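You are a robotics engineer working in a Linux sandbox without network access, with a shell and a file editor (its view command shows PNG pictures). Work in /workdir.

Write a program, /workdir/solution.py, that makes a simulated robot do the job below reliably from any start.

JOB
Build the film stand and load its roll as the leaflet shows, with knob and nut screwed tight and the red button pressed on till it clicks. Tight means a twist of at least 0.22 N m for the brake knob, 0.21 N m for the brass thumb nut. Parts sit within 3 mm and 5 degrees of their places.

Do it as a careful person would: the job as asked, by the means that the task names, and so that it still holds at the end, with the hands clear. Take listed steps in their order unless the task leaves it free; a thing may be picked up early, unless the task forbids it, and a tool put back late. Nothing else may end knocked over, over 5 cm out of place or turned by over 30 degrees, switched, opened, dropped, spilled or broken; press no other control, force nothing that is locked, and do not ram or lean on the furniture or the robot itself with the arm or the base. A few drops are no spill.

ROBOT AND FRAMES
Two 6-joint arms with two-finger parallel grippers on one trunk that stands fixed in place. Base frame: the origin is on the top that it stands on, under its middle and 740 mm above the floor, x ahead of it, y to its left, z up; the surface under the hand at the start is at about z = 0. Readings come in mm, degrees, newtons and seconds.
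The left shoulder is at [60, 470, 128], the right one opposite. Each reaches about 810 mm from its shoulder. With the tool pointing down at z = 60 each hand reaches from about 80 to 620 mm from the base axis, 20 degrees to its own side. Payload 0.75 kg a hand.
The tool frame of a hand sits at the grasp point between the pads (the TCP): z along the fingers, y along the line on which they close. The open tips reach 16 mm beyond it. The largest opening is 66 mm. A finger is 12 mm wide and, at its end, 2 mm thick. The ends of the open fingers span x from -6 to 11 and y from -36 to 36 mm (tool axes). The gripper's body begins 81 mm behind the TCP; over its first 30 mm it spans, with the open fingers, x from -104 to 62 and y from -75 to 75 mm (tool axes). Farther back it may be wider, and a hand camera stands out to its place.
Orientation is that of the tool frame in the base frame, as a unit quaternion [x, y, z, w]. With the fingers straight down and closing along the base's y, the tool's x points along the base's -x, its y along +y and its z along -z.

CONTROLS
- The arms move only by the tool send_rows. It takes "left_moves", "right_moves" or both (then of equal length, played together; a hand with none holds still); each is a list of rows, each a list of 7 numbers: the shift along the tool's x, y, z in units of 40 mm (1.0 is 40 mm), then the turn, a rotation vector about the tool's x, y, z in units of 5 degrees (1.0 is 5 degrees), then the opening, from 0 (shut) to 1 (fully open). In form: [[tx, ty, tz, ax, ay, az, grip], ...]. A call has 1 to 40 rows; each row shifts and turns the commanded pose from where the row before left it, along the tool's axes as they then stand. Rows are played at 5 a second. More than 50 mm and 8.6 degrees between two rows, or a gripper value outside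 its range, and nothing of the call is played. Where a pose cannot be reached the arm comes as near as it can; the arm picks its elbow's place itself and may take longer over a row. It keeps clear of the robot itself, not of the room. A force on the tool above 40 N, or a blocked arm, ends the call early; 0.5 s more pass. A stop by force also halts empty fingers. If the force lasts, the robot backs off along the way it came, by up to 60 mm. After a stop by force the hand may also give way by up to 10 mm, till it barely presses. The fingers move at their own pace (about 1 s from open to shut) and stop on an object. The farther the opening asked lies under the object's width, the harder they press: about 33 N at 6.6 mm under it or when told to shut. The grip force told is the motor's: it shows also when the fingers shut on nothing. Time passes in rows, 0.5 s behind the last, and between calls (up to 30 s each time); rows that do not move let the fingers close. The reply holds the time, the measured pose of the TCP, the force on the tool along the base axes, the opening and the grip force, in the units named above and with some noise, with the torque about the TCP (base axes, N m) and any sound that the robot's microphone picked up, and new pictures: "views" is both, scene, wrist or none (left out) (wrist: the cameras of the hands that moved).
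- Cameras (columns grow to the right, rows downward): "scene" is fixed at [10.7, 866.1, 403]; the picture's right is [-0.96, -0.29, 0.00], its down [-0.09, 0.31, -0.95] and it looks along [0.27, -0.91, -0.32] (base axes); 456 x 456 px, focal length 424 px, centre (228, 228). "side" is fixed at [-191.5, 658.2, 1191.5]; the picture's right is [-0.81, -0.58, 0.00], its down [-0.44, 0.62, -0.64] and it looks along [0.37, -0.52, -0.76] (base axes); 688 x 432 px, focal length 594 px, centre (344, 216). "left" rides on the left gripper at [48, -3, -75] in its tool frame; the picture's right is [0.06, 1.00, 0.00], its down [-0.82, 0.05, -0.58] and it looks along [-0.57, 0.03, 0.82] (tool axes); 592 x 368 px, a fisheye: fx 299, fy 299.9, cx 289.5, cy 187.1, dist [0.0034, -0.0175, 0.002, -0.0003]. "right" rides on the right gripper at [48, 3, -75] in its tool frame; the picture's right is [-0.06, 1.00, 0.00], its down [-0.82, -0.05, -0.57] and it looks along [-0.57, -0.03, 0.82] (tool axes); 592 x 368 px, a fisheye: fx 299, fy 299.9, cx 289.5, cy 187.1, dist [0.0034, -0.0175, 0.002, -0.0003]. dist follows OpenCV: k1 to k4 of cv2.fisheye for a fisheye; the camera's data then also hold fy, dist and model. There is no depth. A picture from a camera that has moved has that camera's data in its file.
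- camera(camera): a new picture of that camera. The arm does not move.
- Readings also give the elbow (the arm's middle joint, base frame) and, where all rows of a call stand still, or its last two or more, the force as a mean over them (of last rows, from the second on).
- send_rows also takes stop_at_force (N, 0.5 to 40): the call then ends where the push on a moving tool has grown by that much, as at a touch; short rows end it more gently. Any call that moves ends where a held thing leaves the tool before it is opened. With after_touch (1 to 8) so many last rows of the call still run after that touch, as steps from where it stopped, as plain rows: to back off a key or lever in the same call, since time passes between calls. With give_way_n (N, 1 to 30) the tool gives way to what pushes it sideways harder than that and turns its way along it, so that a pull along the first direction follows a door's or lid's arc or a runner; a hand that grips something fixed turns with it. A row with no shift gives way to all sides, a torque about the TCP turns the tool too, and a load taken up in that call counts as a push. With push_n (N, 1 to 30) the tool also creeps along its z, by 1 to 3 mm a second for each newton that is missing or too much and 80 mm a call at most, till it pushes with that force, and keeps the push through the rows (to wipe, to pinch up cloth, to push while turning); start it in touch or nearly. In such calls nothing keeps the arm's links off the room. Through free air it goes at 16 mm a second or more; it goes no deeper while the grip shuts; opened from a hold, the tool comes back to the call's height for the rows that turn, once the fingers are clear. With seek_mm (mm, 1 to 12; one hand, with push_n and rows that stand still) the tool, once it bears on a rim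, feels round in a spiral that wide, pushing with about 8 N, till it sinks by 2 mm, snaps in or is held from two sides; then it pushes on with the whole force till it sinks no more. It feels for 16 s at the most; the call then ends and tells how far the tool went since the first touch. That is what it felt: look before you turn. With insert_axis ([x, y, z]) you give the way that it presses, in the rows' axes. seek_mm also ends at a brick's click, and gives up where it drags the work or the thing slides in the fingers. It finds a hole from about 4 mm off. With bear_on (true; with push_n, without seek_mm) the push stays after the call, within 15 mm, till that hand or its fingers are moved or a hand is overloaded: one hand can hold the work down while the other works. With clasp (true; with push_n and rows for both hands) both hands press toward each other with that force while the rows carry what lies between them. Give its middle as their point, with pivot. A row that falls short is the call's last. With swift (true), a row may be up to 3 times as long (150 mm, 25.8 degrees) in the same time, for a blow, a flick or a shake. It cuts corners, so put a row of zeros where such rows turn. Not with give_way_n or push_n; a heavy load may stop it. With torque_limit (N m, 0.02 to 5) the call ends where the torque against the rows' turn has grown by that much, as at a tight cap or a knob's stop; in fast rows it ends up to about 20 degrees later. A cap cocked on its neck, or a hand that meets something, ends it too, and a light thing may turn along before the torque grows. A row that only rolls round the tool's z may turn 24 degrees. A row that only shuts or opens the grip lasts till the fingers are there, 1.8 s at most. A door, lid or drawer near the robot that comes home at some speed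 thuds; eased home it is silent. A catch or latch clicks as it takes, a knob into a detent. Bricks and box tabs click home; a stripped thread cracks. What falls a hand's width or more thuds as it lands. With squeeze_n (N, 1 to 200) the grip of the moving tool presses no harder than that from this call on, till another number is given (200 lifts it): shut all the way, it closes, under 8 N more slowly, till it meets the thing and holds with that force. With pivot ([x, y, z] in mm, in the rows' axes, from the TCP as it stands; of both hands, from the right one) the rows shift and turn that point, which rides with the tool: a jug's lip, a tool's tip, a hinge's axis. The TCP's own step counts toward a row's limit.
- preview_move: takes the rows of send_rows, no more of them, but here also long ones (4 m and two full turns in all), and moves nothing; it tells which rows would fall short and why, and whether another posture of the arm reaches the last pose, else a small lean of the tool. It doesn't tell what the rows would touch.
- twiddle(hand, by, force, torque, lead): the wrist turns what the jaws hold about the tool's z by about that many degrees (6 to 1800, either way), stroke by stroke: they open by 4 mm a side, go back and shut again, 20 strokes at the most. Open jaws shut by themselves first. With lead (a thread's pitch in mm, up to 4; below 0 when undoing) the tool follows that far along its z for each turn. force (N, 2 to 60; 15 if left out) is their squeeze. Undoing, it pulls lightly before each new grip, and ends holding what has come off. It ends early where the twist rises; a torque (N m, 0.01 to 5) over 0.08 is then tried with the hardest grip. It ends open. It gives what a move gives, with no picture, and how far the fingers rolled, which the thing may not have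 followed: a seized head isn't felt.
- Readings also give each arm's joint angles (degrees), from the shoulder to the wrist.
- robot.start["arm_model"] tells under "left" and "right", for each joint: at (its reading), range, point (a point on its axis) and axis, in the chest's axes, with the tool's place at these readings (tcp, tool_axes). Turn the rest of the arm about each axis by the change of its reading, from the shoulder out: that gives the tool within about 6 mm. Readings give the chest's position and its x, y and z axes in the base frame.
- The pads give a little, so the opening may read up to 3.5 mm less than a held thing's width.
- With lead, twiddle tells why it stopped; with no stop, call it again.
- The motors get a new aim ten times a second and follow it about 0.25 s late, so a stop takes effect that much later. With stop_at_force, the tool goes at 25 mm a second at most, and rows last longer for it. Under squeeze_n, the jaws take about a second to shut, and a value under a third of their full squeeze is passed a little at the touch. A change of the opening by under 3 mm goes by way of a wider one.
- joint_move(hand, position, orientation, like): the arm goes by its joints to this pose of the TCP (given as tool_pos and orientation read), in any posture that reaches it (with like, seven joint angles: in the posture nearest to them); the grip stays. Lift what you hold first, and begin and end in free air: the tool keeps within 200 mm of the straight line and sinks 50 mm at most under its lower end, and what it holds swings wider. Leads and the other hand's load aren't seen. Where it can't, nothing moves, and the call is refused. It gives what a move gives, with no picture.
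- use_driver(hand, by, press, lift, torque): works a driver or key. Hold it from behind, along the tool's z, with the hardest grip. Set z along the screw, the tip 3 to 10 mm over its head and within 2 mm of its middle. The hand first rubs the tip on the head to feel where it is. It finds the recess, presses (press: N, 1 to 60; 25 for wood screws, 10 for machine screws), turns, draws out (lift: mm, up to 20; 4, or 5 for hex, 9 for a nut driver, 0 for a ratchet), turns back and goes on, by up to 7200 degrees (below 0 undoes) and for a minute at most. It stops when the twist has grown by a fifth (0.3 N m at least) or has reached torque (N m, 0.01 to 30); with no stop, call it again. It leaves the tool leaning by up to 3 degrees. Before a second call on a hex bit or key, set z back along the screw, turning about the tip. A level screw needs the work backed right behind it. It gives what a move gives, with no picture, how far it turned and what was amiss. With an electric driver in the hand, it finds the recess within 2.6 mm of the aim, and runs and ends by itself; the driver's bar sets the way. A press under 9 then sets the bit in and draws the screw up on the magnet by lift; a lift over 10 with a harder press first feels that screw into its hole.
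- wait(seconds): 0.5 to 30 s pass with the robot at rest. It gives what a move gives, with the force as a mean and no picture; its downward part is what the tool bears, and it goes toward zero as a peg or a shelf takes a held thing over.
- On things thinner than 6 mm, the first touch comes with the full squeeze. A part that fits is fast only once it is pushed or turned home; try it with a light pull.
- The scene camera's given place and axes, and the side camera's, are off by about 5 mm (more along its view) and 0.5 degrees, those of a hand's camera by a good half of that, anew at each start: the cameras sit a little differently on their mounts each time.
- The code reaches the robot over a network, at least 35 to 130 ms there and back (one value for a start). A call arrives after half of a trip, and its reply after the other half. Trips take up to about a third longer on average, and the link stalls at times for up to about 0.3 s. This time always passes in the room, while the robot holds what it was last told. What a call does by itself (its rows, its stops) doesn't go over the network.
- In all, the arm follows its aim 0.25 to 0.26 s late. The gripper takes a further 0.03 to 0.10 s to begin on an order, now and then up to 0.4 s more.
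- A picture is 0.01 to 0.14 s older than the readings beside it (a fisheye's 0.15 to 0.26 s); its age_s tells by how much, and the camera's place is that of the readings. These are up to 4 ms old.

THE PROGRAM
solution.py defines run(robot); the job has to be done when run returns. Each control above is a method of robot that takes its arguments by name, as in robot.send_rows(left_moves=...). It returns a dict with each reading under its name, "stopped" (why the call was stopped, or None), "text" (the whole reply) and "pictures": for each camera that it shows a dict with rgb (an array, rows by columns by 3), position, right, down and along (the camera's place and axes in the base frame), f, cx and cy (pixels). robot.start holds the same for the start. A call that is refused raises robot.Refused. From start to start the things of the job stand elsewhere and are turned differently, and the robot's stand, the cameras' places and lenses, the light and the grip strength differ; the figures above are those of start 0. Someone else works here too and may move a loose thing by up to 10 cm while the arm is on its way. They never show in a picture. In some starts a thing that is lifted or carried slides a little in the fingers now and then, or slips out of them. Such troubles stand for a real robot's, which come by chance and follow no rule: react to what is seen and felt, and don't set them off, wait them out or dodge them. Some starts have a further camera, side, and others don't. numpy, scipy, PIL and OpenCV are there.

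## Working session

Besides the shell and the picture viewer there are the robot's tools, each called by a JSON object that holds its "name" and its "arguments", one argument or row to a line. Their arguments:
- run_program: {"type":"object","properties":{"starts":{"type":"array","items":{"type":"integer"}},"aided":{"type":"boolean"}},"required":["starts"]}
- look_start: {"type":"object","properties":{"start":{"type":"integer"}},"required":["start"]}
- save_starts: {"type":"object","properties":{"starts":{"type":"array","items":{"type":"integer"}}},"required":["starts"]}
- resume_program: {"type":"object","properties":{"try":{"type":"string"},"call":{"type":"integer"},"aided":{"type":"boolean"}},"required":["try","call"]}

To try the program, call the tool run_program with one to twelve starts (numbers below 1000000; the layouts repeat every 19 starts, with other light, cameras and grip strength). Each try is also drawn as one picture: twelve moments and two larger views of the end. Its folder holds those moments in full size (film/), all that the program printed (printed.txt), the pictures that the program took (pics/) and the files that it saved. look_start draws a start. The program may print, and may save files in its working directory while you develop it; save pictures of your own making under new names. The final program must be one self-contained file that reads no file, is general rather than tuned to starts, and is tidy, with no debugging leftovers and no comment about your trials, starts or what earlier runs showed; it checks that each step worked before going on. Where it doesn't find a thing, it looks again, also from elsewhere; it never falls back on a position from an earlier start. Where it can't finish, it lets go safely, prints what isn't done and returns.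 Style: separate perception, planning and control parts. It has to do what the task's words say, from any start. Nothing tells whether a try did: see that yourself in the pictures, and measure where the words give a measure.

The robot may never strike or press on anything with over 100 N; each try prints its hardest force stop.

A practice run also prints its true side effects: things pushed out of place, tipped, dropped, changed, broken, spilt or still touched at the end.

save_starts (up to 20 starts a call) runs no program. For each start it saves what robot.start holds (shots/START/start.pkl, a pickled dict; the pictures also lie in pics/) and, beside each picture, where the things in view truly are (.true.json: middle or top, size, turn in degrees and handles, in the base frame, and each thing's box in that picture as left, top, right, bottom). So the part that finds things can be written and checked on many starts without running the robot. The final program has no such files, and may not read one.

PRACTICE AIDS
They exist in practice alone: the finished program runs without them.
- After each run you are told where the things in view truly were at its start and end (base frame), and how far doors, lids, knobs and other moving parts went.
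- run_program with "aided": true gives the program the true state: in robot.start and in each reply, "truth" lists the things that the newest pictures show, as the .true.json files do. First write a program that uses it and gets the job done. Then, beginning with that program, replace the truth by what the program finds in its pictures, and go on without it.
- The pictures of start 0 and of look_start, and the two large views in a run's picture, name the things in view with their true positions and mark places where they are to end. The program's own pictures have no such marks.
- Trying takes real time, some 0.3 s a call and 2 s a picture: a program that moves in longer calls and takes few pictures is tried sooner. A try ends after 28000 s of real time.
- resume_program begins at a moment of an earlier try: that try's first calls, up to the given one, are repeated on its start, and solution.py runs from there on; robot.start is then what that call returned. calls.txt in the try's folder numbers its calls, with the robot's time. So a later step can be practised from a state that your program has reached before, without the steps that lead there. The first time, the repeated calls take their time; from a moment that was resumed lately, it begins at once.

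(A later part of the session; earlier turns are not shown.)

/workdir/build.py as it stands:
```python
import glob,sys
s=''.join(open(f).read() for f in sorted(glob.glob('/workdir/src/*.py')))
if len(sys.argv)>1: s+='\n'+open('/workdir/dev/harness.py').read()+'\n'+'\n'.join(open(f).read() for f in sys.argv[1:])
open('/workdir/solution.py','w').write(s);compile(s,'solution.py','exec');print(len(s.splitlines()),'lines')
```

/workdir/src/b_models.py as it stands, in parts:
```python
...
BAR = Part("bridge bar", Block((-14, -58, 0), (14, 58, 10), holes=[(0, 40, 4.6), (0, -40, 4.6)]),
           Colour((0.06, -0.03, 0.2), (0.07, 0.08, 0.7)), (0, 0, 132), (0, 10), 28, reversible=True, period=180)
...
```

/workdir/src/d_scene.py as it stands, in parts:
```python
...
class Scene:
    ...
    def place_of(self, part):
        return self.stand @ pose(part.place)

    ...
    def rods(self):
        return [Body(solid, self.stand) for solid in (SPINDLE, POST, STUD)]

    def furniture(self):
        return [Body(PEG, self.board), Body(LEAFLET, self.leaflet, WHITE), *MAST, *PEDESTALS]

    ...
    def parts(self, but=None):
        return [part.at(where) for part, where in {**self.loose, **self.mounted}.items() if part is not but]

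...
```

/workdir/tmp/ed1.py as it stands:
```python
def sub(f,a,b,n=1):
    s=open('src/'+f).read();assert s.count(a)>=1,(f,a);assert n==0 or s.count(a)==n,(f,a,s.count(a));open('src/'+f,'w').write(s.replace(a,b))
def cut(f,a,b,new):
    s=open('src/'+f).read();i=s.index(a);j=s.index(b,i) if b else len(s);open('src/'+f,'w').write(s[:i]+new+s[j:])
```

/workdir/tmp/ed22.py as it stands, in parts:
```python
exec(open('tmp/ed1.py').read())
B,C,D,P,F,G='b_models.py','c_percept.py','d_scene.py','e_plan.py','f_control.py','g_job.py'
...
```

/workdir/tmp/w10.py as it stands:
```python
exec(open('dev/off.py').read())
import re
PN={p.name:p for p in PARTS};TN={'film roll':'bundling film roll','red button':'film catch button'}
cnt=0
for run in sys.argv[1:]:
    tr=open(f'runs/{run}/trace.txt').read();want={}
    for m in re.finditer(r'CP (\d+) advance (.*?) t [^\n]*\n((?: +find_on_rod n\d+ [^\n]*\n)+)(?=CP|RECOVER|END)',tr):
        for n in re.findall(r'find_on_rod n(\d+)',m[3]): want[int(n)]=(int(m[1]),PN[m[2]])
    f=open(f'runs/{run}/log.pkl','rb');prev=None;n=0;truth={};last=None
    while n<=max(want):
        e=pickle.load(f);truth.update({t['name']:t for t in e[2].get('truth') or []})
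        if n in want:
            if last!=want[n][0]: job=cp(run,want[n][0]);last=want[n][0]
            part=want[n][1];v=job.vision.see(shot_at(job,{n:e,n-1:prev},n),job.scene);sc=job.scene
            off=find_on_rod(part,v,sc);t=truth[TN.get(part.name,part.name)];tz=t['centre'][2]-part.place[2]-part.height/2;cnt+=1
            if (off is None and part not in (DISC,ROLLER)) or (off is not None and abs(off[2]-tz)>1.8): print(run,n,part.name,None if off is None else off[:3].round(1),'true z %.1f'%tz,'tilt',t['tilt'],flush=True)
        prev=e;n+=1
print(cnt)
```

```bash
cd /workdir && cat src/d_scene.py
```

```text
@dataclass
class Sighting:
    """A part's pose as the pictures show it."""
    CREDIBLE, PLAIN = 0.62, 0.76
    pose: np.ndarray
    support: float
    count: int

    @property
    def evidence(self):
        return self.count * (self.support - 0.55)


class Scene:
    """What is known of the room: the board, the stand, the leaflet, and each part, loose or mounted."""

    def __init__(self, stand):
        self.board, self.stand, self.leaflet = stand, stand, stand @ LEAFLET_BEHIND_STAND
        self.loose, self.mounted, self.last_seen = {}, {}, {}
        self.absences, self.failed_picks = [], []

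    def place_of(self, part):
        return self.stand @ pose(part.place)

    def height_on_rod(self, part):
        return self.mounted[part][2, 3] - part.place[2]

    def forget(self, part):
        """The part is not where it was thought to be."""
        self.last_seen[part] = part.middle(self.loose.pop(part) if part in self.loose else self.mounted.pop(part))

    def is_ruled_out(self, part, where):
        """Whether close looks have twice failed to show the part there."""
        middle = part.middle(where)
        return sum(absent is part and np.linalg.norm(spot - middle) < 12 for absent, spot in self.absences) >= 2

    def move_stand(self, stand):
        self.mounted = {part: stand @ invert(self.stand) @ where for part, where in self.mounted.items()}
        self.stand = stand

    def with_mounted(self, parts):
        """The scene as it will be once these parts are on."""
        later = copy.copy(self)
        later.loose = {part: where for part, where in self.loose.items() if part not in parts}
        later.mounted = {part: self.place_of(part) for part in parts}
        return later

    def base(self):
        return [Body(BOARD, self.board, GREY), Body(PLATE, self.stand, GREEN)]

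    def rods(self):
        return [Body(solid, self.stand) for solid in (SPINDLE, POST, STUD)]

    def furniture(self):
        return [Body(PEG, self.board), Body(LEAFLET, self.leaflet, WHITE), *MAST, *PEDESTALS]

    def walls(self):
        return [Body(solid, self.board) for solid in WALLS]

    def parts(self, but=None):
        return [part.at(where) for part, where in {**self.loose, **self.mounted}.items() if part is not but]

    def landmarks(self):
        """The bodies whose places on the stand are well known, and the others, which may hide them."""
        steady = [part for part in self.mounted if not part.period and part not in FASTENERS]
        others = [part.at(where) for part, where in {**self.loose, **self.mounted}.items() if part not in steady]
        return [self.base()[1], *(part.at(self.mounted[part]) for part in steady)], others + self.furniture()

    def bodies(self, but=None):
        return self.base() + self.rods() + self.furniture() + self.walls() + self.parts(but)

    def ground(self, points):
        """Height of the table, the board or the plate under the points."""
        over = [(abs(apply(invert(body.pose), points) - body.solid.middle) < body.solid.half)[..., :2].all(-1)
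                for body in self.base()]
        return np.maximum(over[0] * BOARD_TOP, over[1] * PLATE_TOP)

    def settled(self, part, where):
        """The pose moved up or down until the part rests on the ground."""
        points = apply(where, part.skin)
        return raised(where, (self.ground(points) - points[:, 2]).max())

    def at_rest(self, part, where):
        """The pose into which the part would tip from that one, its middle sinking straight down."""
        middle, rotation = part.middle(where), where[:3, :3]
        points = part.skin - UP * part.height / 2

        def heights(rotations):
            turned = points @ rotations.transpose(0, 2, 1)
            return (self.ground(middle + turned) - turned[..., 2]).max(1)

        for angle in (8, 3, 1):
            tips = np.array([np.eye(3), *(turn(about_z(yaw)[0] * angle) for yaw in range(0, 360, 15))])
            effort = np.r_[0, np.full(24, 0.04 * angle)]
            while best := (heights(tips @ rotation) + effort).argmin():
                rotation = tips[best] @ rotation
        if abs(rotation[2, 2]) > np.cos(np.radians(2.5)):
            rotation = swing(rotation[:, 2], UP * np.sign(rotation[2, 2])) @ rotation
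        return self.settled(part, pose(middle, rotation) @ invert(part.to_middle))

    def is_work_area(self, point):
        under_leaflet = abs(apply(invert(self.leaflet), point)[1]) < 228 and apply(invert(self.board), point)[0] > 150
        return 20 < point[0] < 720 and abs(point[1]) < 560 and np.hypot(*point[:2]) > 60 and not under_leaflet

    def work_area(self):
        """Points all over the ground where a part may lie, at about the height of one."""
        grid = np.mgrid[30:720:20, -550:551:20, :1].reshape(3, -1).T
        points = np.array([point for point in grid if self.is_work_area(point)])
        return points + UP * (self.ground(points)[:, None] + 12)


def register(view, tool, covariance, scene, held=()):
    """The tool's true pose, by the stand's edges in the view; None if they do not tell it."""
    deviation = np.sqrt(np.diag(covariance))
    blur = float(np.clip(deviation[:3].max() + 3 * deviation[3:].max(), 2.5, 20))
    landmarks, screens = scene.landmarks()
    landmarks += scene.base()[:1] + (scene.rods() if blur < 5 else [])
    fit = fit_edges(landmarks, [view], tool, covariance, blur, [*held, *screens])
    if fit.count < 25 or fit.support < 0.5:
        return None
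    return Fit(tool @ invert(fit.pose) @ tool, fit.covariance, fit.support, fit.count)


def board_colour(view, scene):
    """The colour of the board in the picture; None if too little of it shows."""
    grid = np.mgrid[-160:121:8, -320:321:8, 12:13].reshape(3, -1).T
    pixels = view.pixels(apply(scene.board, grid[PLATE.gap(grid) > 20]))
    columns, rows = pixels[view.shows(pixels)].round().astype(int).T
    return np.median(view.rgb[rows, columns], axis=0) if len(rows) > 600 else None


def find_stand(view):
    """The rough pose of the stand, from the green of its plate; None if it does not show."""
    cell, (width, length) = 4.0, 2 * PLATE.half[:2]
    xs, ys = np.meshgrid(np.arange(100, 660, cell), np.arange(-360, 360, cell), indexing="ij")
    pixels = view.pixels(np.dstack([xs, ys, np.full(xs.shape, PLATE_TOP)]))
    green = np.float32(np.where(view.shows(pixels), 2 * GREEN.likeness(tints_of(view.sample(pixels))) - 1, 0))
    offsets = np.moveaxis(np.mgrid[-34:35, -34:35, :1][..., 0], 0, -1) * cell
    best = (0.35, None)
    for yaw in range(-88, 92, 4):
        outside = (abs(offsets @ about_z(yaw))[..., :2] - (width / 2, length / 2)).max(-1)
        kernel = np.float32((outside < 0) - 0.7 * ((outside > 4) & (outside < 20))) / (outside < 0).sum()
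        match = cv2.filter2D(green, -1, kernel, borderType=cv2.BORDER_CONSTANT)
        spot = np.unravel_index(match.argmax(), match.shape)
        if match[spot] > best[0]:
            best = match[spot], pose((xs[spot], ys[spot], 0), about_z(yaw))
    return best[1]


def find_pushed_stand(view, scene, held=()):
    """The stand's new pose, if the view shows it elsewhere than it was; else None."""
    landmarks, screens = scene.landmarks()

    def fit_from(start, shift, yaw, blur):
        bodies = [body.moved(start @ invert(scene.stand)) for body in landmarks]
        return fit_edges(bodies, [view], start, spreads([shift, shift, 0.7], [0.2, 0.2, yaw]), blur, [*held, *screens])

    unmoved = fit_from(scene.stand, 0.7, 0.4, 2)
    if unmoved.count < 50 or unmoved.support > 0.6:
        return None
    starts = [start for start in (scene.stand, find_stand(view)) if start is not None]
    best = max((fit_from(start, 6, 5, 12) for start in starts), key=lambda fit: fit.support)
    if best.count < 50 or best.support < max(0.57, unmoved.support + 0.2):
        return None
    return pose(best.pose[:3, 3] * [1, 1, 0], swing(best.pose[:3, 2], UP) @ best.pose[:3, :3])


def resting_turns(part, upright_only):
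    """The ways in which the part may be turned as it lies about."""
    spins = np.arange(0, part.period, 10) if part is BAR else [0, 20, 40] if part.period else [0]
    upright = [about_z(spin) for spin in spins]
    if upright_only:
        return upright
    if part is BAR:
        return [about_z(yaw) @ about_y(tilt) for yaw in range(0, 180, 10) for tilt in (0, 30, -30, 90)]
    tilts = (25, 55, 90) if part.reversible else (25, 55, 90, 125, 155)
    upside_down = [] if part.reversible else [rotation @ about_y(180) for rotation in upright]
    lying_yaws = range(0, 180 if part.reversible else 360, 20)
    return upright + upside_down + [about_z(yaw) @ about_y(tilt) @ about_z(part.period / 2) for tilt in tilts
                                    for yaw in (lying_yaws if tilt == 90 else range(0, 360, 30))]


class Finder:
    """Searches views for loose parts: templates of their edges give guesses, which are then fitted."""
    TILE, BINS, MARGIN = 48, 8, 200

    def __init__(self, views, scene):
        known = [*scene.base(), Body(LEAFLET, scene.leaflet), *scene.parts()]
        self.views, self.scene = [view.without(known) for view in views], scene
        self.edges = [self._edge_maps(view) for view in self.views]

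    def _edge_maps(self, view):
        """Strength and direction (as a bin) of the picture's edges."""
        contrast = view.colours @ View.CONTRAST
        dx, dy = (cv2.Sobel(contrast, cv2.CV_32F, k, 1 - k) / 8 for k in (1, 0))
        xx, xy, yy = (dx * dx).sum(-1), (dx * dy).sum(-1), (dy * dy).sum(-1)
        strength = np.maximum(np.sqrt(np.hypot(xx - yy, 2 * xy)) - 1.5 * view.grain, 0) / (contrast[..., 0] + 0.4)
        strength = np.float32(strength / (strength + 0.02) * ~view.blind)
        return strength, np.arctan2(2 * xy, xx - yy) / 2 / np.pi * self.BINS

    def _guesses(self, part, view, strength, direction, turns):
        like = cv2.dilate(part.colour.likeness(tints_of(view.colours)), np.ones((7, 7)))
        strength, half = strength * like, self.TILE // 2
        maps = [cv2.dilate(np.float32(strength * (abs((direction - k + 4) % self.BINS - 4) < 0.9)), np.ones((4, 4)))
                for k in range(self.BINS)]
        maps = np.pad(np.uint8(np.where(view.blind, 0.3, maps) * 100), ((0, 0), *[(self.MARGIN + half,) * 2] * 2))
        windows = np.lib.stride_tricks.sliding_window_view(maps, (self.TILE, self.TILE), (1, 2))
        for tile in itertools.product(*(range(half, size, self.TILE) for size in view.lens.size)):
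            middle = self._over_ground(view, tile, part.height / 2)
            if middle is None:
                continue
            size = view.lens.focal[0] * max(part.radius, part.height / 2) / np.linalg.norm(middle - view.eye)
            low, high = np.maximum(np.subtract(tile, half + int(size)), 0), np.add(tile, half + int(size))
            if strength[low[1]:high[1], low[0]:high[0]].sum() < 3 * size:
                continue
            for rotation in turns:
                edges = part.at(pose(middle, rotation) @ invert(part.to_middle)).outline(view.eye)
                edges = edges[::1 + len(edges) // 70]
                pixels = view.pixels(edges.points)
                along = view.pixels(edges.points + 0.1 * edges.tangents) - pixels
                bins = np.round(np.arctan2(along[:, 0], -along[:, 1]) / np.pi * self.BINS).astype(int) % self.BINS
                columns, rows = np.clip(pixels.round().astype(int) + self.MARGIN, 0, view.lens.size + 2 * self.MARGIN).T
                scores = windows[bins, rows, columns].mean(0) / 100
                row, column = np.unravel_index(scores.argmax(), scores.shape)
                lift = -apply(pose(rotation=rotation), part.skin - UP * part.height / 2)[:, 2].min()
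                found = self._over_ground(view, np.add(tile, (column - half, row - half)), lift)
                if scores[row, column] > 0.25 and found is not None and self.scene.is_work_area(found):
                    yield scores[row, column], pose(found, rotation)

    def _over_ground(self, view, pixel, lift):
        """The point on a pixel's ray that lies so high over the ground; None if that is far away."""
        ray, ground = view.rays(np.array(pixel, float)), BOARD_TOP / 2
        for _ in range(2):
            reach = (view.eye[2] - ground - lift) / max(-ray[2], 1e-3)
            point = view.eye + ray * reach
            ground = self.scene.ground(point)
        return point if 40 < reach < 560 else None

    def find(self, part, upright_only):
        """The best sighting of the part; None if there is no good one."""
        turns = resting_turns(part, upright_only)
        guesses = [guess for view, maps in zip(self.views, self.edges)
                   for guess in self._guesses(part, view, *maps, turns)]
        chosen = []
        for _, middle in sorted(guesses, key=lambda guess: -guess[0]):
            near = [other for other in chosen if distance(other, middle) < 14]
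            if len(near) < 5 and all(np.linalg.norm(difference(other, middle)[3:]) > 12 for other in near):
                chosen.append(middle)
            if len(chosen) == (8 if upright_only else 16):
                break
        sightings = [sight(part, middle @ invert(part.to_middle), self.views, self.scene, 6, 12) for middle in chosen]
        credible = (s for s in sightings if s.support > Sighting.CREDIBLE and not self.scene.is_ruled_out(part, s.pose))
        return max(credible, key=lambda s: s.evidence, default=None)


def fit_part(part, where, views, shift, tilt, spin, screens, stray=Colour.stray):
    """Fit a part near a pose, given how far off that may be (shift: along the base axes)."""
    frame = pose(part.middle(where))
    axis = where[:3, 2:3]
    covariance = spreads(np.broadcast_to(shift, 3), [tilt] * 3)
    covariance[3:, 3:] += ((spin if part.period else 0.01) ** 2 - tilt ** 2) * axis @ axis.T
    views = [view for view in views if np.linalg.norm(view.eye - frame[:3, 3]) < 560] or views
    nearest = min(np.linalg.norm(view.eye - frame[:3, 3]) for view in views)
    blur = float(np.clip(300 * (np.max(shift) + np.radians(tilt) * part.radius / 2) / nearest, 2, 9))
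    fit = fit_edges([part.at(where, stray)], views, frame, covariance, blur, screens)
    return Sighting(fit.pose @ invert(frame) @ where, fit.support, fit.count)


def sight(part, where, views, scene, shift, tilt, stray=Colour.stray):
    """Fit a loose part near a pose, first freely and then at rest. A pose that nothing holds up counts less."""
    screens = scene.rods() + scene.furniture() + scene.parts(but=part)
    free = fit_part(part, where, views, shift, tilt, 12, screens, stray)
    middle = part.middle(free.pose)
    ray = min((middle - view.eye for view in views), key=np.linalg.norm)
    resting = free.pose
    for _ in range(2):
        resting = scene.at_rest(part, resting)
        off = part.middle(resting) - middle
        resting = shifted(resting, ray / min(ray[2], -1) * off[2] - off)
    at_rest = fit_part(part, resting, views, (2, 2, 0.7), 0.3 if abs(resting[2, 2]) > 0.999 else 2, 5, screens, stray)
    propped = any(body.gap(apply(free.pose, part.skin)).min() < 3 for body in screens)
    hovering = free.pose[2, 3] - scene.settled(part, free.pose)[2, 3]
    free.support -= (0.07 if propped else 0.22) + (0 if abs(hovering) < 4 else 0.1 if -7 < hovering < 25 else 0.4)
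    sighting = max(at_rest, free, key=lambda sighting: sighting.support)
    if part.reversible and sighting.pose[2, 2] < 0:
        sighting.pose = sighting.pose @ pose(UP * part.height, about_y(180))
    return sighting


def sight_again(part, view, scene):
    """A loose part as a close view shows it, near where it was seen before."""
    where = scene.loose[part]
    sightings = [sight(part, where, [view], scene, 5, 6, Colour.LENIENT)]
    if sightings[0].support < 0.85:
        sightings += [sight(part, shifted(where, (x, y, 0)), [view], scene, 2, 2, Colour.LENIENT)
                      for x, y in itertools.product((-4, 0, 4), repeat=2)]
    return max(sightings, key=lambda sighting: sighting.support)


def find_parts(parts, views, scene):
    """Put those of the parts that the views show into the scene: the plain upright ones first."""
    for upright_only, needed in ((True, Sighting.PLAIN), (False, Sighting.CREDIBLE)):
        finder = Finder(views, scene)
        found = {part: finder.find(part, upright_only) for part in parts if part not in scene.loose}
        for part in sorted(filter(found.get, found), key=lambda part: -found[part].support):
            middle = part.middle(found[part].pose)
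            if found[part].support > needed and all(body.gap(middle) > 0 for body in scene.parts()):
                scene.loose[part] = found[part].pose


def find_on_rod(part, view, scene):
    """How the part is off its place on its rod, as a shift and a turn; None if the view does not show it there."""
    place, screens = scene.place_of(part), scene.rods() + scene.furniture() + scene.parts(but=part)
    best, most = None, 0.52
    for height in np.arange(0, entry_height(part), 5.5):
        for spin in (0, 20, 40) if part is KNOB else (0,):
            fit = fit_part(part, place @ pose(UP * height, about_z(spin)), [view], (1.5, 1.5, 4), 1, 10, screens)
            off = difference(place, fit.pose)
            if fit.support > most and fit.count >= 18 and np.hypot(*off[:2]) < 4.5 and off[2] > -3.5:
                best, most = off, fit.support
        if most > 0.7:
            break
    return best


@dataclass
class Shot:
    """A hand camera's picture, with the readings that go with it."""
    side: str
    rgb: np.ndarray
    joints: np.ndarray
    opening: float


class Vision:
    """Turns the hand cameras' shots into views whose poses are true to the stand."""

    def __init__(self, start):
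        self.arms = {side: Arm(side, start) for side in HANDS}
        self.cameras = {side: HandCamera(side, start) for side in HANDS}
        self.calibrations = {side: Calibration(self.arms[side]) for side in HANDS}

    def tool_in(self, shot):
        return self.calibrations[shot.side].true_pose(shot.joints)

    def view(self, shot):
        return self.cameras[shot.side].view(shot.rgb, self.tool_in(shot), shot.opening)

    def _calibrated(self, shot, fit):
        """The view of a shot, once the calibration has taken in its fit."""
        if fit:
            self.calibrations[shot.side].correct(fit.pose, fit.covariance)
        return self.view(shot)

    def see(self, shot, scene, load=None):
        """The view of a new shot. Its landmarks correct the calibration, and the scene if the stand has been pushed."""
        tool, covariance = self.calibrations[shot.side].predict(shot.joints)
        view, held = self.view(shot), [load.body(tool)] if load else []
        fit = register(view, tool, covariance, scene, held)
        fitted = self.cameras[shot.side].view(shot.rgb, fit.pose, shot.opening) if fit else view
        if (stand := find_pushed_stand(fitted, scene, held)) is not None:
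            scene.move_stand(stand)
            fit = register(view, tool, covariance, scene, held)
        return self._calibrated(shot, fit)

    def _stand_in(self, shot):
        if (stand := find_stand(self.view(shot))) is None:
            raise Trouble(f"the {shot.side} camera does not show the stand")
        return stand

    def _attune(self, shot):
        """Find a camera's grey and its pose on the tool, by a shot of the stand."""
        camera, grey = self.cameras[shot.side], board_colour(self.view(shot), Scene(self._stand_in(shot)))
        if grey is None:
            raise Trouble(f"the {shot.side} camera shows too little of the board")
        camera.grey = grey
        if not camera.find_mount(shot.rgb, shot.opening):
            raise Trouble(f"the {shot.side} camera does not make out its fingers")

    def _calibrate(self, shots, scene, shift, yaw):
        """Calibrate an arm afresh by its shots, and give their views."""
        side, views, greys = shots[0].side, [], []
        calibration = self.calibrations[side] = Calibration(self.arms[side], shift, yaw)
        calibration.shift_tool(shots[0].joints, (scene.stand - self._stand_in(shots[0]))[:3, 3])
        for shot in shots:
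            tool, covariance = calibration.predict(shot.joints)
            fit = register(self.view(shot), tool, covariance, scene)
            views.append(self._calibrated(shot, fit))
            if fit and (grey := board_colour(views[-1], scene)) is not None:
                greys.append(grey)
        if len(greys) < 2:
            self.calibrations[side] = Calibration(self.arms[side])
            raise Trouble(f"the {side} camera does not make out the stand")
        self.cameras[side].grey = np.median(greys, axis=0)
        return views

    def first_scene(self, series):
        """The stand and the leaflet, and the views of a series of shots of each hand, the first showing the stand.

        The stand is first put where one hand sees it, and then so that the two arms' errors cancel.
        """
        for shots in series:
            self._attune(shots[0])
        rough = self._stand_in(series[0][0])
        for shots in series:
            self._calibrate(shots, Scene(rough), shift=30, yaw=4)
        true = np.array([self.arms[side].shoulder for side in HANDS])
        seen = true + [self.calibrations[side].state[:3] * [1, 1, 0] for side in HANDS]
        back = pose(np.mean(true, 0), swing(seen[0] - seen[1], true[0] - true[1])) @ pose(-np.mean(seen, 0))
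        scene = Scene(back @ rough)
        views = [view for shots in series for view in self._calibrate(shots, scene, shift=8, yaw=1.5)]
        leaflet = Body(LEAFLET, scene.leaflet, WHITE)
        scene.leaflet = fit_edges([leaflet], views, leaflet.pose, spreads([6, 20, 3], [1, 1, 2]), 20).pose
        return scene, views


def fit_load(load, view, tool, screens):
    """The load as the view shows it in the fingers, which keep it midway between them, and the fit's support.

    If it does not show as it was taken, it is looked for slid between the pads, and then swung as well.
    """
    def fit_from(x, z, pitch):
        start = shifted(turned_about(load.pose, PAD_MIDDLE, about_y(pitch)), (x, 0, z))
        frame = tool @ pose(load.part.middle(start))
        covariance = spreads([2.5, 0.6, 2.5], [0.8, 5, 0.8])
        if not load.part.period:
            across = np.eye(3) - 0.999 * np.outer(start[:3, 2], start[:3, 2])
            covariance[3:, 3:] = across @ covariance[3:, 3:] @ across
        fit = fit_edges([load.part.at(tool @ start, Colour.LENIENT)], [view], frame, covariance, 9, screens)
        return replace(load, pose=invert(tool) @ fit.pose @ invert(frame) @ tool @ start), fit.support

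    best = fit_from(0, 0, 0)
    for pitches, enough, gain in (((0,), 0.8, 0.05), ((-16, 16), 0.62, 0.15)):
        if best[1] < enough:
            fits = itertools.starmap(fit_from, itertools.product((-5, 0, 5), (-4, 4), pitches))
            other = max(fits, key=lambda result: result[1])
            best = other if other[1] > best[1] + gain else best
    return best
```

```bash
cd /workdir && cat > tmp/ed23.py <<'EOF'
exec(open('tmp/ed1.py').read())
sub('d_scene.py','''    """How the part is off its place on its rod, as a shift and a turn; None if the view does not show it there."""
    place, screens = scene.place_of(part), scene.rods() + scene.furniture() + scene.parts(but=part)
    best, most = None, 0.52
''','''    """How the part is off its place on its rod, as a shift and a turn; None if the view does not show it there.

    Less is asked of the bar, whose bare metal can show faintly against the board.
    """
    place, screens = scene.place_of(part), scene.rods() + scene.furniture() + scene.parts(but=part)
    best, most = None, 0.52 if part is BAR else 0.7
''')
EOF
python3 tmp/ed23.py && python3 build.py dev/none.py && ls runs | tail -40 && time python3 tmp/w10.py $(ls runs | grep '^030_') 2>&1 | tail -30
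```

```text
2412 lines
020_start7
021_start10
021_start12
021_start14
021_start15
021_start3
021_start4
021_start8
021_start9
022_start10
022_start11
022_start15
022_start16
022_start17
022_start18
022_start5
022_start9
023_start19
023_start20
023_start21
023_start22
023_start23
023_start24
023_start25
023_start26
029_start10
030_start24
030_start27
030_start28
030_start29
030_start30
030_start31
030_start32
030_start33
030_start34
030_start35
030_start36
030_start37
031_start28
032_start28
030_start24 179 guide roller [-0.7  1.   3. ] true z 0.0 tilt 0
030_start30 125 film roll None true z 0.0 tilt 180
030_start37 310 brake knob [-0.9 -0.6  3.2] true z 5.0 tilt 0
157
real	0m19.574s
user	0m19.509s
sys	0m0.216s
```

```bash
cd /workdir && cat src/e_plan.py src/f_control.py
```

```text
# ======================================================================================
# Planning
# ======================================================================================

class Room:
    """The bodies round a hand, and the table under them."""
    PLENTY = 12.0

    def __init__(self, bodies, table=True):
        self.table = table
        self.boxes = [(body, body.skin().min(0), body.skin().max(0)) for body in bodies]

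    def clearance(self, points, needed):
        """The least room that is left over round the points, up to PLENTY."""
        least = min(self.PLENTY, (points[:, 2] - needed).min() if self.table else np.inf)
        reach = needed[:, None] + self.PLENTY
        below, above = points - reach, points + reach
        lowest, highest = below.min(0), above.max(0)
        for body, low, high in self.boxes:
            if least < 0:
                break
            if (highest > low).all() and (lowest < high).all():
                near = ((above > low) & (below < high)).all(1)
                if near.any():
                    least = min(least, (body.gap(points[near]) - needed[near]).min())
        return least


@dataclass
class Choice:
    """A pose for a part, what it costs, and how far above it the fingers have to let go."""
    cost: float
    where: np.ndarray
    drop: float = 0.0


def cheapest(choices):
    return min((choice for choice in choices if choice.cost is not None), key=lambda choice: choice.cost, default=None)


@dataclass
class Plan:
    """Which hand takes a part and how; and where it is set down on the way, if it has to be."""
    cost: float
    side: str
    load: Load
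    tool: np.ndarray
    stopover: np.ndarray = None
    roominess: float = 1.0


@functools.cache
def loads_of(part):
    """The ways of holding a part, as (cost, load), the best first."""
    low, high = part.band
    line = UP * np.arange(low + 0.25, high, 0.5)[:, None]
    pitches = (0, 12, 24, 36, 48, 60, 75, 90) + (() if part.reversible else (110, 135, 155, 180))
    sides = [(90 if part is BAR else 0, part.width, 0.0)] + [(30, 43.0, 1.0)] * (part is KNOB)
    found = []
    for pitch, height, (spin, width, cost) in itertools.product(
            sorted({sign * pitch for pitch in pitches for sign in (1, -1)}),
            np.arange(low - 6, high + 6, max(1.5, (high - low) / 8)), sides):
        tool = pose(UP * height, about_z(spin) @ about_y(-pitch) @ FINGERS_DOWN) @ pose(-PAD_MIDDLE)
        load = Load(part, invert(tool), width)
        x, _, z = apply(load.pose, line).T
        back, front, _ = finger_section(z)
        contact = 0.5 * ((z < FINGER_TIP - 0.5) & (z > -20) & (x > back) & (x < front)).sum()
        gripper, _ = gripper_surface(2 + (2 * part.radius if part.period else width))
        if contact > 4.5 and load.body(np.eye(4)).gap(gripper).min() > 0.9:
            lever = abs(height - part.height / 2) * (0.01 + abs(np.sin(np.radians(pitch))) / 40)
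            found.append((cost + 8 / contact + lever + abs(pitch) / 30, load))
    return sorted(found, key=lambda entry: entry[0])


def follow(part, tool, before, after):
    """The tool pose moved as the part has moved; a turn after which the part looks alike does not count."""
    if part.period:
        spin = difference(before, after)[5]
        return after @ pose(rotation=about_z(-part.period * round(spin / part.period))) @ invert(before) @ tool
    middle = part.middle(before)
    return shifted(turned_about(tool, middle, swing(before[:3, 2], after[:3, 2])), part.middle(after) - middle)


def hover_over(tool):
    """The pose from which the hand looks at a part and goes in to take it."""
    return tool @ pose(-UP * 55)


def turning_opening(part):
    """The opening at which the fingers swing round a screwed part without touching it."""
    return round(2 * part.radius + 16)


def strain(joints):
    """How awkward a posture is: the arm stretched, or the wrist straight or wound up."""
    return max(0, 50 - joints[2]) / 20 + max(0, 40 - joints[4]) / 15 + (joints[3] / 90) ** 2 + (joints[5] / 150) ** 2


class Planner:
    """Finds holds, postures and routes in the scene, for handling one part."""
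    ROOMINESS, RELEASE_PLAY = (1.0, 0.55, 0.15), 5.0
    OVER_ROD, LONGEST_DROP, CRUISING_HEIGHT, TURNING_HEIGHT = 14.0, 36.0, 115.0, 23.0

    def __init__(self, scene, calibrations, part=None, roominess=1.0):
        """The roominess is the share of its usual distances that the hand keeps."""
        self.scene, self.calibrations, self.part, self.roominess = scene, calibrations, part, roominess
        self.room = Room(scene.bodies(but=part))
        self.surroundings = Room(scene.furniture() + scene.rods() + scene.parts(but=part), table=False)

    def pick_opening(self, load):
        return load.opening(2.5 + 5.5 * self.roominess)

    def posture(self, side, tool):
        joints = self.calibrations[side].joints_for(tool)
        return joints if self.calibrations[side].arm.allows(joints) else None

    def _surface(self, side, joints, tool, opening):
        """Points on the gripper and inside the arm, and the room that each needs."""
        points, needed = gripper_surface(opening)
        upper, fore, _, _ = self.calibrations[side].arm.links(joints)
        forearm = apply(fore, UP * np.linspace(0, Arm.FOREARM, 7)[:, None])
        inside = np.vstack([apply(upper, UP * Arm.UPPER_ARM), forearm])
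        return np.concatenate([apply(tool, points), inside]), np.r_[needed * self.roominess, np.full(len(inside), 52.0)]

    def _cost(self, side, tools, opening, rooms=()):
        """The cost of passing through the tool poses; None if one is out of reach or not clear."""
        postures = []
        for tool in tools:
            postures.append(self.posture(side, tool))
            if postures[-1] is None:
                return None
        surfaces = []
        for joints, tool in zip(postures, tools):
            surfaces.append(self._surface(side, joints, tool, opening))
            if any(room.clearance(*surfaces[-1]) < 0 for room in (self.room, *rooms)):
                return None
        return max(map(strain, postures)) + (1 - self.surroundings.clearance(*surfaces[0]) / Room.PLENTY) ** 2

    def _can_let_go(self, side, load, tool):
        return all(self._cost(side, [tool], load.opening(play)) is not None for play in (self.RELEASE_PLAY, 0))

    def pick_cost(self, side, load, tool):
        """The cost of going in to take the part at that pose of the tool; None if it cannot be done."""
        if tool[2, 2] > -0.45:
            return None
        way = [tool, between(tool, hover_over(tool), 0.4), hover_over(tool), raised(tool, 40)]
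        cost = self._cost(side, way, self.pick_opening(load), [Room([load.body(tool)], table=False)])
        failures = sum(np.linalg.norm(difference(failed, tool)) < 28 for failed in self.scene.failed_picks)
        return None if cost is None else cost + 2 * abs(tool[2, 1]) + 0.7 * failures ** 2

    def pick(self, side, load, where):
        """The best turn of a lying part's frame for taking it with that hold."""
        turns = [where @ pose(rotation=about_z(spin)) for spin in np.arange(0, 360, self.part.period or 15)]
        return cheapest(Choice(self.pick_cost(side, load, load.tool_for(turned)), turned) for turned in turns)

    def mount(self, side, load):
        """The best turn of the part for putting it on its rod."""
        choices, entry = [], entry_height(self.part)
        for spin in range(0, 360, 180 if self.part is BAR else 15):
            where = self.scene.place_of(self.part) @ pose(rotation=about_z(spin))
            tool, opening = load.tool_for(where), load.opening(self.RELEASE_PLAY)
            top = raised(tool, entry + self.OVER_ROD)
            if self.posture(side, top) is None:
                continue
            drops = np.arange(0, self.LONGEST_DROP + 1, 3) if self.part in SLIDING_PARTS else [rest_height(self.part)]
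            drop = next((d for d in drops if self._can_let_go(side, load, raised(tool, d))), None)
            if drop is not None:
                cost = self._cost(side, [*(raised(tool, h) for h in np.arange(drop, entry, 25)), top], opening)
                if cost is not None:
                    choices.append(Choice(cost + drop / 40, where, drop))
        return cheapest(choices)

    def set_down(self, side, load, spot, tilt):
        """The best pose for setting the part down at a spot, leaning by the tilt toward the hand's side."""
        choices, lean = [], load.pose[2, :3] * [1, 1, 0]
        axis = cross(UP, unit(lean)) if np.linalg.norm(lean) > 0.05 else load.pose[1, :3]
        for yaw in range(0, 360, 15):
            middle = pose(spot, about_z(yaw) @ turn(axis * tilt))
            where = self.scene.settled(self.part, middle @ invert(self.part.to_middle))
            tool = load.tool_for(raised(where, 1))
            way = [tool, raised(tool, 40), hover_over(tool)]
            choices.append(Choice(self._cost(side, way, load.opening(self.RELEASE_PLAY)), where))
        return cheapest(choices)

    def _frames(self, where):
        """The part's frame turned so that its y is level, and upside down as well where that is the same."""
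        if not self.part.period and abs(where[2, 2]) < 0.999:
            where = where @ pose(rotation=about_z(np.degrees(np.arctan2(where[2, 1], where[2, 0]))))
        if self.part.reversible and where[2, 2] < 0.7:
            return [where, where @ pose(UP * self.part.height, about_y(180))]
        return [where]

    def _picks(self, where):
        """The ways of taking the part, by the cost of their holds; each is worked out only when it is asked for."""
        for (cost, load), side, frame in itertools.product(loads_of(self.part), HANDS, self._frames(where)):
            yield cost, side, load, functools.cache(functools.partial(self.pick, side, load, frame))

    def can_take(self, where):
        return any(find_pick() for *_, find_pick in self._picks(where))

    def direct(self, where, first_found=False):
        """The best plan that takes the part from where it lies onto its rod in one hold."""
        best = None
        for cost, side, load, find_pick in self._picks(where):
            if best and (first_found or cost + 0.8 > best.cost):
                break
            pick = find_pick()
            mount = pick and self.mount(side, load)
            if mount and (not best or cost + pick.cost + mount.cost < best.cost):
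                best = Plan(cost + pick.cost + mount.cost, side, load, load.tool_for(pick.where))
        return best

    def _free_spots(self):
        """Spots on the board with room round them, those that both hands reach well first."""
        spots = apply(self.scene.board, np.mgrid[-135:91:25, -290:291:29, 30:31].reshape(3, -1).T)
        bodies = [Body(PLATE, self.scene.stand), *self.scene.furniture(), *self.scene.parts(but=self.part)]
        gaps = np.min([body.gap(spots - UP * 15) for body in bodies], 0)
        spots = spots[gaps > max(self.part.radius, self.part.height / 2) + 25]
        spots = spots[np.argsort(np.linalg.norm((spots[:, :2] - (210, 0)) * (1, 0.8), axis=1))]
        chosen = []
        for spot in spots:
            if all(np.linalg.norm(spot - other) > 45 for other in chosen):
                chosen.append(spot)
        return chosen

    def by_stopover(self, where):
        """A plan that sets the part down where it can be taken anew: upright, or as nearly so as it can be."""
        spots = list(itertools.islice((spot for spot in self._free_spots()[:14]
                                       if self.direct(self.scene.settled(self.part, pose(spot)), first_found=True)), 5))
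        picks, leaning = list(self._picks(where)), angle_between(where[:3, 2], UP)
        for tilt in [0] + [tilt for tilt in (30, 60, 90) if tilt < leaning - 35]:
            best = None
            for cost, side, load, find_pick in picks:
                if best and cost + 0.8 > best.cost:
                    break
                if angle_between(load.pose[2, :3], -UP) - tilt < 55 and (pick := find_pick()):
                    down = next(filter(None, (self.set_down(side, load, spot, tilt) for spot in spots)), None)
                    if down and (not best or cost + pick.cost + down.cost < best.cost):
                        best = Plan(cost + pick.cost + down.cost, side, load, load.tool_for(pick.where), down.where)
            if best:
                return best
        return None

    def resting_place(self, side, load):
        """Where the hand can set down what it holds: upright, or as nearly so as it can be."""
        for tilt, spot in itertools.product((0, 30, 60, 90, 135, 180), self._free_spots()[:12]):
            if down := self.set_down(side, load, spot, tilt):
                return down.where
        raise Trouble("there is no place to set it down")

    def turning(self, part):
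        """The hand that best turns a part on its rod, and its pose for gripping it: leaning, if the arm is short."""
        centre, turned = raised(self.scene.place_of(part), self.TURNING_HEIGHT)[:3, 3], self.scene.mounted[part][:3, :3]
        plans = []
        for side, lean, spin in itertools.product(HANDS, range(7), range(0, 360, 60)):
            outward = unit((centre - self.calibrations[side].arm.shoulder) * [1, 1, 0])
            tool = pose(centre, turn(cross(outward, UP) * lean) @ turned @ about_z(spin) @ FINGERS_DOWN)
            top = self.posture(side, raised(tool, 20))
            if top is not None and top[2] > 24 and top[5] < -90:
                cost = self._cost(side, [tool, raised(tool, 20)], turning_opening(part))
                plans.append(Plan(cost and cost + lean / 2, side, None, tool))
        if not (best := cheapest(plans)):
            raise Trouble("no hand can turn it")
        return best.side, best.tool

    def lookout(self, cameras, spots, weights, visited):
        """The hand and the pose from which the spots show best by their weights, and how well each shows from there.

        The pose lies away from those just visited.
        """
        options = [(side, on_side(side, position, yaw, pitch=-15)) for side in HANDS for yaw in range(-90, 91, 45)
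                   for position in itertools.product(range(120, 520, 95), range(20, 440, 100), (190, 260))]
        options = [(side, tool) for side, tool in options if all(distance(tool, other) > 110 for other in visited)]
        options.sort(key=lambda option: -cameras[option[0]].would_show(option[1], spots) @ weights)
        clear = ((side, tool) for side, tool in options
                 if self._cost(side, [tool, raised(tool, -12)], FULL_OPENING) is not None)
        screens = self.scene.furniture() + self.scene.parts(but=self.part)
        rated = [(side, tool, cameras[side].would_show(tool, spots, screens))
                 for side, tool in itertools.islice(clear, 24)]
        return max(rated, key=lambda option: option[2] @ weights)

    def _lifted(self, arm, joints, height):
        """Postures with the tool that much higher: straight above, or nearer to the shoulder or farther from it."""
        tool = raised(arm.forward(joints), height)
        inward = unit((arm.shoulder - tool[:3, 3]) * [1, 1, 0])
        nearer = (arm.inverse(shifted(tool, inward * pull)) for pull in range(0, height + 1, 15))
        farther = (arm.inverse(shifted(tool, -inward * height * share)) for share in (0.4, 0.8))
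        return [*itertools.islice(filter(arm.allows, nearer), 1), *filter(arm.allows, farther)]

    def _is_clear(self, side, start, end, opening, load, room_to_spare, lowest):
        arm = self.calibrations[side].arm
        span = difference(arm.forward(start), arm.forward(end))
        for joints in np.linspace(start, end, 2 + int(np.linalg.norm(span[:3]) / 15 + abs(end - start).max() / 8)):
            tool = self.calibrations[side].true_pose(joints)
            points, needed = self._surface(side, joints, tool, opening)
            if load:
                skin = load.body(tool).skin()
                points, needed = np.concatenate([points, skin]), np.r_[needed, np.ones(len(skin))]
            if points[:, 2].min() < lowest or self.room.clearance(points, needed) < room_to_spare:
                return False
        return True

    def route(self, side, start, end, opening, load):
        """Postures that lead from one to the other: up, across and down."""
        arm = self.calibrations[side].arm
        is_clear = functools.partial(self._is_clear, side, opening=opening, load=load)
        lowest = self.CRUISING_HEIGHT if distance(arm.forward(start), arm.forward(end)) > 70 else 0

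        @functools.cache
        def above(k, height):
            foot = (start, end)[k]
            tops = (top for top in self._lifted(arm, foot, height)
                    if is_clear((3 * foot + top) / 4, top, room_to_spare=-2, lowest=0))
            return next(tops, None) if height else foot

        pairs = sorted(itertools.product((0, 25, 50, 80, 120, 170, 230), repeat=2), key=sum)
        for room_to_spare, heights in itertools.product((7, 2, -3), pairs):
            first, second = above(0, heights[0]), above(1, heights[1])
            if first is None or second is None:
                continue
            if is_clear(first, second, room_to_spare=room_to_spare, lowest=lowest):
                return [first, second, end]
        raise Trouble("there is no clear route")


# ======================================================================================
# Control
# ======================================================================================

class Link:
    """The robot, its newest readings, and the sounds that it has heard."""

    def __init__(self, robot):
        self.robot, self.reading, self.sounds = robot, robot.start, []

    def call(self, name, **arguments):
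        try:
            reply = getattr(self.robot, name)(**arguments)
        except self.robot.Refused as refusal:
            raise Trouble(f"{name} was refused: {refusal}") from refusal
        if "clock" in reply:
            self.reading = reply
        self.sounds += re.findall("click|snap|pop", str(reply.get("heard")))
        return reply

    @property
    def has_clicked(self):
        """Whether something has clicked home since the sounds were cleared, and has not popped off again."""
        return bool(self.sounds) and self.sounds[-1] != "pop"


def portions(start, end):
    """The steps from one pose to another, each short enough for a row."""
    span = difference(start, end)
    count = 1 + int(max(np.linalg.norm(span[:3]) / 48, np.linalg.norm(span[3:]) / 8.4))
    poses = [between(start, end, k / count) for k in range(count + 1)]
    return [difference(a, b) for a, b in zip(poses, poses[1:])]


class Hand:
    """Moves one hand to true poses, allowing for the sag and the friction of its joints."""
    SAG = np.array([0, 0.14, 0.13, 0.9, 0.45, 4.0])
    FRICTION = np.array([0.12, 0.62, 0.52, 0.23, 0.24, 0.23])
    RUN_UP = np.array([0.5, 0.8, 1.0, 0.8, 0.8, 0.8])
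    MOST_ROWS = 40

    def __init__(self, link, side, vision):
        self.link, self.side, self.vision, self.arm = link, side, vision, vision.arms[side]
        self.command, self.opening, self.load = None, FULL_OPENING, None
        self.lead, self.bias = np.zeros(6), np.zeros(6)

    @property
    def calibration(self):
        return self.vision.calibrations[self.side]

    @property
    def joints(self):
        return self.arm.joints_of(self.link.reading)

    @property
    def tool(self):
        return self.calibration.true_pose(self.joints)

    @property
    def width(self):
        return self.link.reading[f"{self.side}_width"]

    @property
    def held(self):
        """The pose of the part in the fingers."""
        return self.tool @ self.load.pose

    @property
    def has_lost_load(self):
        return self.width < 0.6 * self.load.width

    def shoot(self):
        self.link.call("wait", seconds=0.5)
        picture = self.link.call("camera", camera=self.side)["pictures"][self.side]
        return Shot(self.side, picture["rgb"], self.joints, self.width)

    def _send(self, steps, **options):
        """Play steps of the tool. After a stop, or a move of the robot's own making, the command is not known."""
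        rows = [[*(np.divide(six, [40, 40, 40, 5, 5, 5]).tolist()), self.opening / FULL_OPENING] for six in steps]
        command, self.command = self.command, None
        reply = self.link.call("send_rows", **{f"{self.side}_moves": rows}, **options)
        if self.load and self.has_lost_load:
            raise Trouble("it has slipped out of the fingers")
        if reply["stopped"] and not options:
            raise Trouble(reply["stopped"])
        if not options:
            self.command = command
        return reply

    def _aim(self, joints, push=0.0):
        """The command that brings the arm to the joint angles, pushing straight down with so many newtons."""
        aim = joints - self.SAG * self.arm.weight_torques(joints, push) + self.lead * self.FRICTION + self.bias
        return self.arm.forward(aim)

    def relax(self):
        """Command the present pose outright: the hand stops pushing, and the next rows start from a known command."""
        self.lead, self.bias = np.zeros(6), np.zeros(6)
        command = self._aim(self.joints)
        self.link.call("joint_move", hand=self.side, position=command[:3, 3].tolist(),
                       orientation=Rotation.from_matrix(command[:3, :3]).as_quat().tolist(),
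                       like=self.arm.as_read(self.joints))
        self.command = command

    def _follow(self, postures, push=0.0):
        """Pass through the postures, one to a row, each joint led in the way that it turns."""
        if self.command is None:
            self.relax()
        steps, last = [], self.joints
        for joints in [*postures, postures[-1]]:
            turning = abs(joints - last) > 0.06
            self.lead = np.where(turning, np.sign(joints - last), self.lead)
            last = np.where(turning, joints, last)
            before, self.command = self.command, self._aim(joints, push)
            steps += portions(before, self.command)
        for first in range(0, len(steps), self.MOST_ROWS):
            self._send(steps[first:first + self.MOST_ROWS])

    def _learn(self, before, wanted):
        """Take in by how much the joints that moved have missed their aim."""
        self.bias -= 0.6 * np.clip(self.joints - wanted, -0.8, 0.8) * (abs(wanted - before) > 0.5)

    def travel(self, route):
        """Go through free air by the joints, at an even pace."""
        self.bias = np.zeros(6)
        corners = [self.joints, *route]
        fine = np.concatenate([np.linspace(a, b, 30) for a, b in zip(corners, corners[1:])])
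        tools = [self.arm.forward(joints) for joints in fine]
        steps = np.array([difference(a, b) for a, b in zip(tools, tools[1:])]).reshape(-1, 2, 3)
        rows = np.r_[0, np.cumsum((np.linalg.norm(steps, axis=2) / [30, 6.2]).max(1) + 1e-6)]
        count = int(rows[-1]) + 1
        marks = np.r_[0.4, np.arange(1, count), count - 0.4, count] * rows[-1] / count
        self._follow(np.transpose([np.interp(marks, rows, column) for column in fine.T]))

    def joints_for(self, tool):
        joints = self.calibration.joints_for(tool)
        if joints is None:
            raise Trouble("the pose is out of reach")
        return joints

    def glide(self, target, pace=10.0, start=None, learn=False, push=0.0):
        """Go straight to a pose, at so many mm to a row. Only a move that touches nothing is fit to learn from."""
        start, before = self.tool if start is None else start, self.joints
        span = difference(start, target)
        count = 1 + int(max(np.linalg.norm(span[:3]) / pace, np.linalg.norm(span[3:]) / 5))
        postures = [self.joints_for(between(start, target, (k + 1) / count)) for k in range(count)]
        self._follow(postures, push)
        if learn:
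            self._learn(before, postures[-1])

    def settle(self, target, point, sideways, upright=np.inf, tries=4, hemmed_in=False):
        """Step down onto a pose, anew until a point of the tool is near enough to its place.

        Every joint takes a distinct step, in the way that it will go on turning, as only that lands alike each time.
        That swings the tool aside; where it is hemmed in, it goes straight up and down instead.
        """
        wanted = self.joints_for(target)
        downward = 2 * (self.joints_for(raised(target, -5)) - wanted)
        above = wanted - np.where(downward < 0, -1, 1) * np.maximum(abs(downward), 0 if hemmed_in else self.RUN_UP)
        for left in reversed(range(tries)):
            self._follow([above, above, above, wanted])
            miss = apply(self.tool, point) - apply(target, point)
            if not left or (np.hypot(*miss[:2]) < sideways and abs(miss[2]) < upright):
                return miss
            self._learn(above, wanted)

    def bear_down(self, force):
        """Push straight down on what the hand touches, with so many newtons less what the joints' friction takes."""
        self.lead, self.bias = np.zeros(6), np.zeros(6)
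        self._follow([self.joints], force)

    def set_opening(self, opening):
        self.opening = opening
        self._send(np.zeros((3, 6)))

    def seek(self, force, reach):
        """Feel downward for a hole, and push on into it."""
        down = self.tool[:3, :3].T @ -UP
        return self._send(np.zeros((2, 6)), push_n=force, seek_mm=reach, insert_axis=down.tolist())

    def roll(self, angle, pace, **options):
        """Turn the wrist about the tool's z, clockwise as seen from behind, by so many degrees to a row."""
        count = 1 + int(abs(angle) / pace)
        if self.command is not None:
            self.command = self.command @ pose(rotation=about_z(angle))
        return self._send([[0, 0, 0, 0, 0, angle / count]] * count + [[0] * 6] * 2, **options)

    def twist_on(self, angle):
        """Roll on a little, and give the torque that then stands against the roll, in N m."""
        return -np.dot(self.roll(angle, pace=3)[f"{self.side}_wrist_torque"], self.tool[:3, 2])
```

```bash
cd /workdir && cp -r src bak/src_7 && python3 build.py && python3 -c "import ast;ast.parse(open('solution.py').read())" && head -40 solution.py && tail -15 solution.py && grep -il "crack" runs/*/calls.txt runs/*/printed.txt runs/*/trace.txt 2>/dev/null | head
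```

```text
2329 lines
"""Build the film stand and load its roll, in the order of the leaflet.

The file has five parts: geometry, models of the things, perception, planning and control,
followed by the job itself. Lengths are in mm and angles in degrees. A pose is a 4 x 4 matrix.
"""
import copy
import functools
import itertools
import re
from dataclasses import dataclass, replace

import cv2
import numpy as np
from scipy.spatial.transform import Rotation

HANDS = ("left", "right")
UP = np.array([0.0, 0.0, 1.0])


class Trouble(Exception):
    """A step did not work out."""


# ======================================================================================
# Geometry
# ======================================================================================

def unit(v):
    v = np.asarray(v, float)
    return v / np.maximum(np.linalg.norm(v, axis=-1, keepdims=True), 1e-9)


def cross(a, b):
    """The cross product along the last axis; quicker than numpy's for small arrays."""
    a, b = np.asarray(a), np.asarray(b)
    return a[..., [1, 2, 0]] * b[..., [2, 0, 1]] - a[..., [2, 0, 1]] * b[..., [1, 2, 0]]


def turn(vector):
    """Rotation matrix of a rotation vector."""
                if hand.load:
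                    self.release(hand)
                self.park(hand)
            except Trouble as trouble:
                print(f"The {hand.side} hand could not be parked: {trouble}")


def run(robot):
    job = Job(robot)
    try:
        job.build()
        print("The film stand is built and loaded.")
    except Exception as trouble:  # Whatever ends the job, the hands let go safely.
        print(f"Stopped: {trouble}. Not done:", ", ".join(part.name for part in PARTS if not job.is_done(part)))
    job.stand_clear()
```

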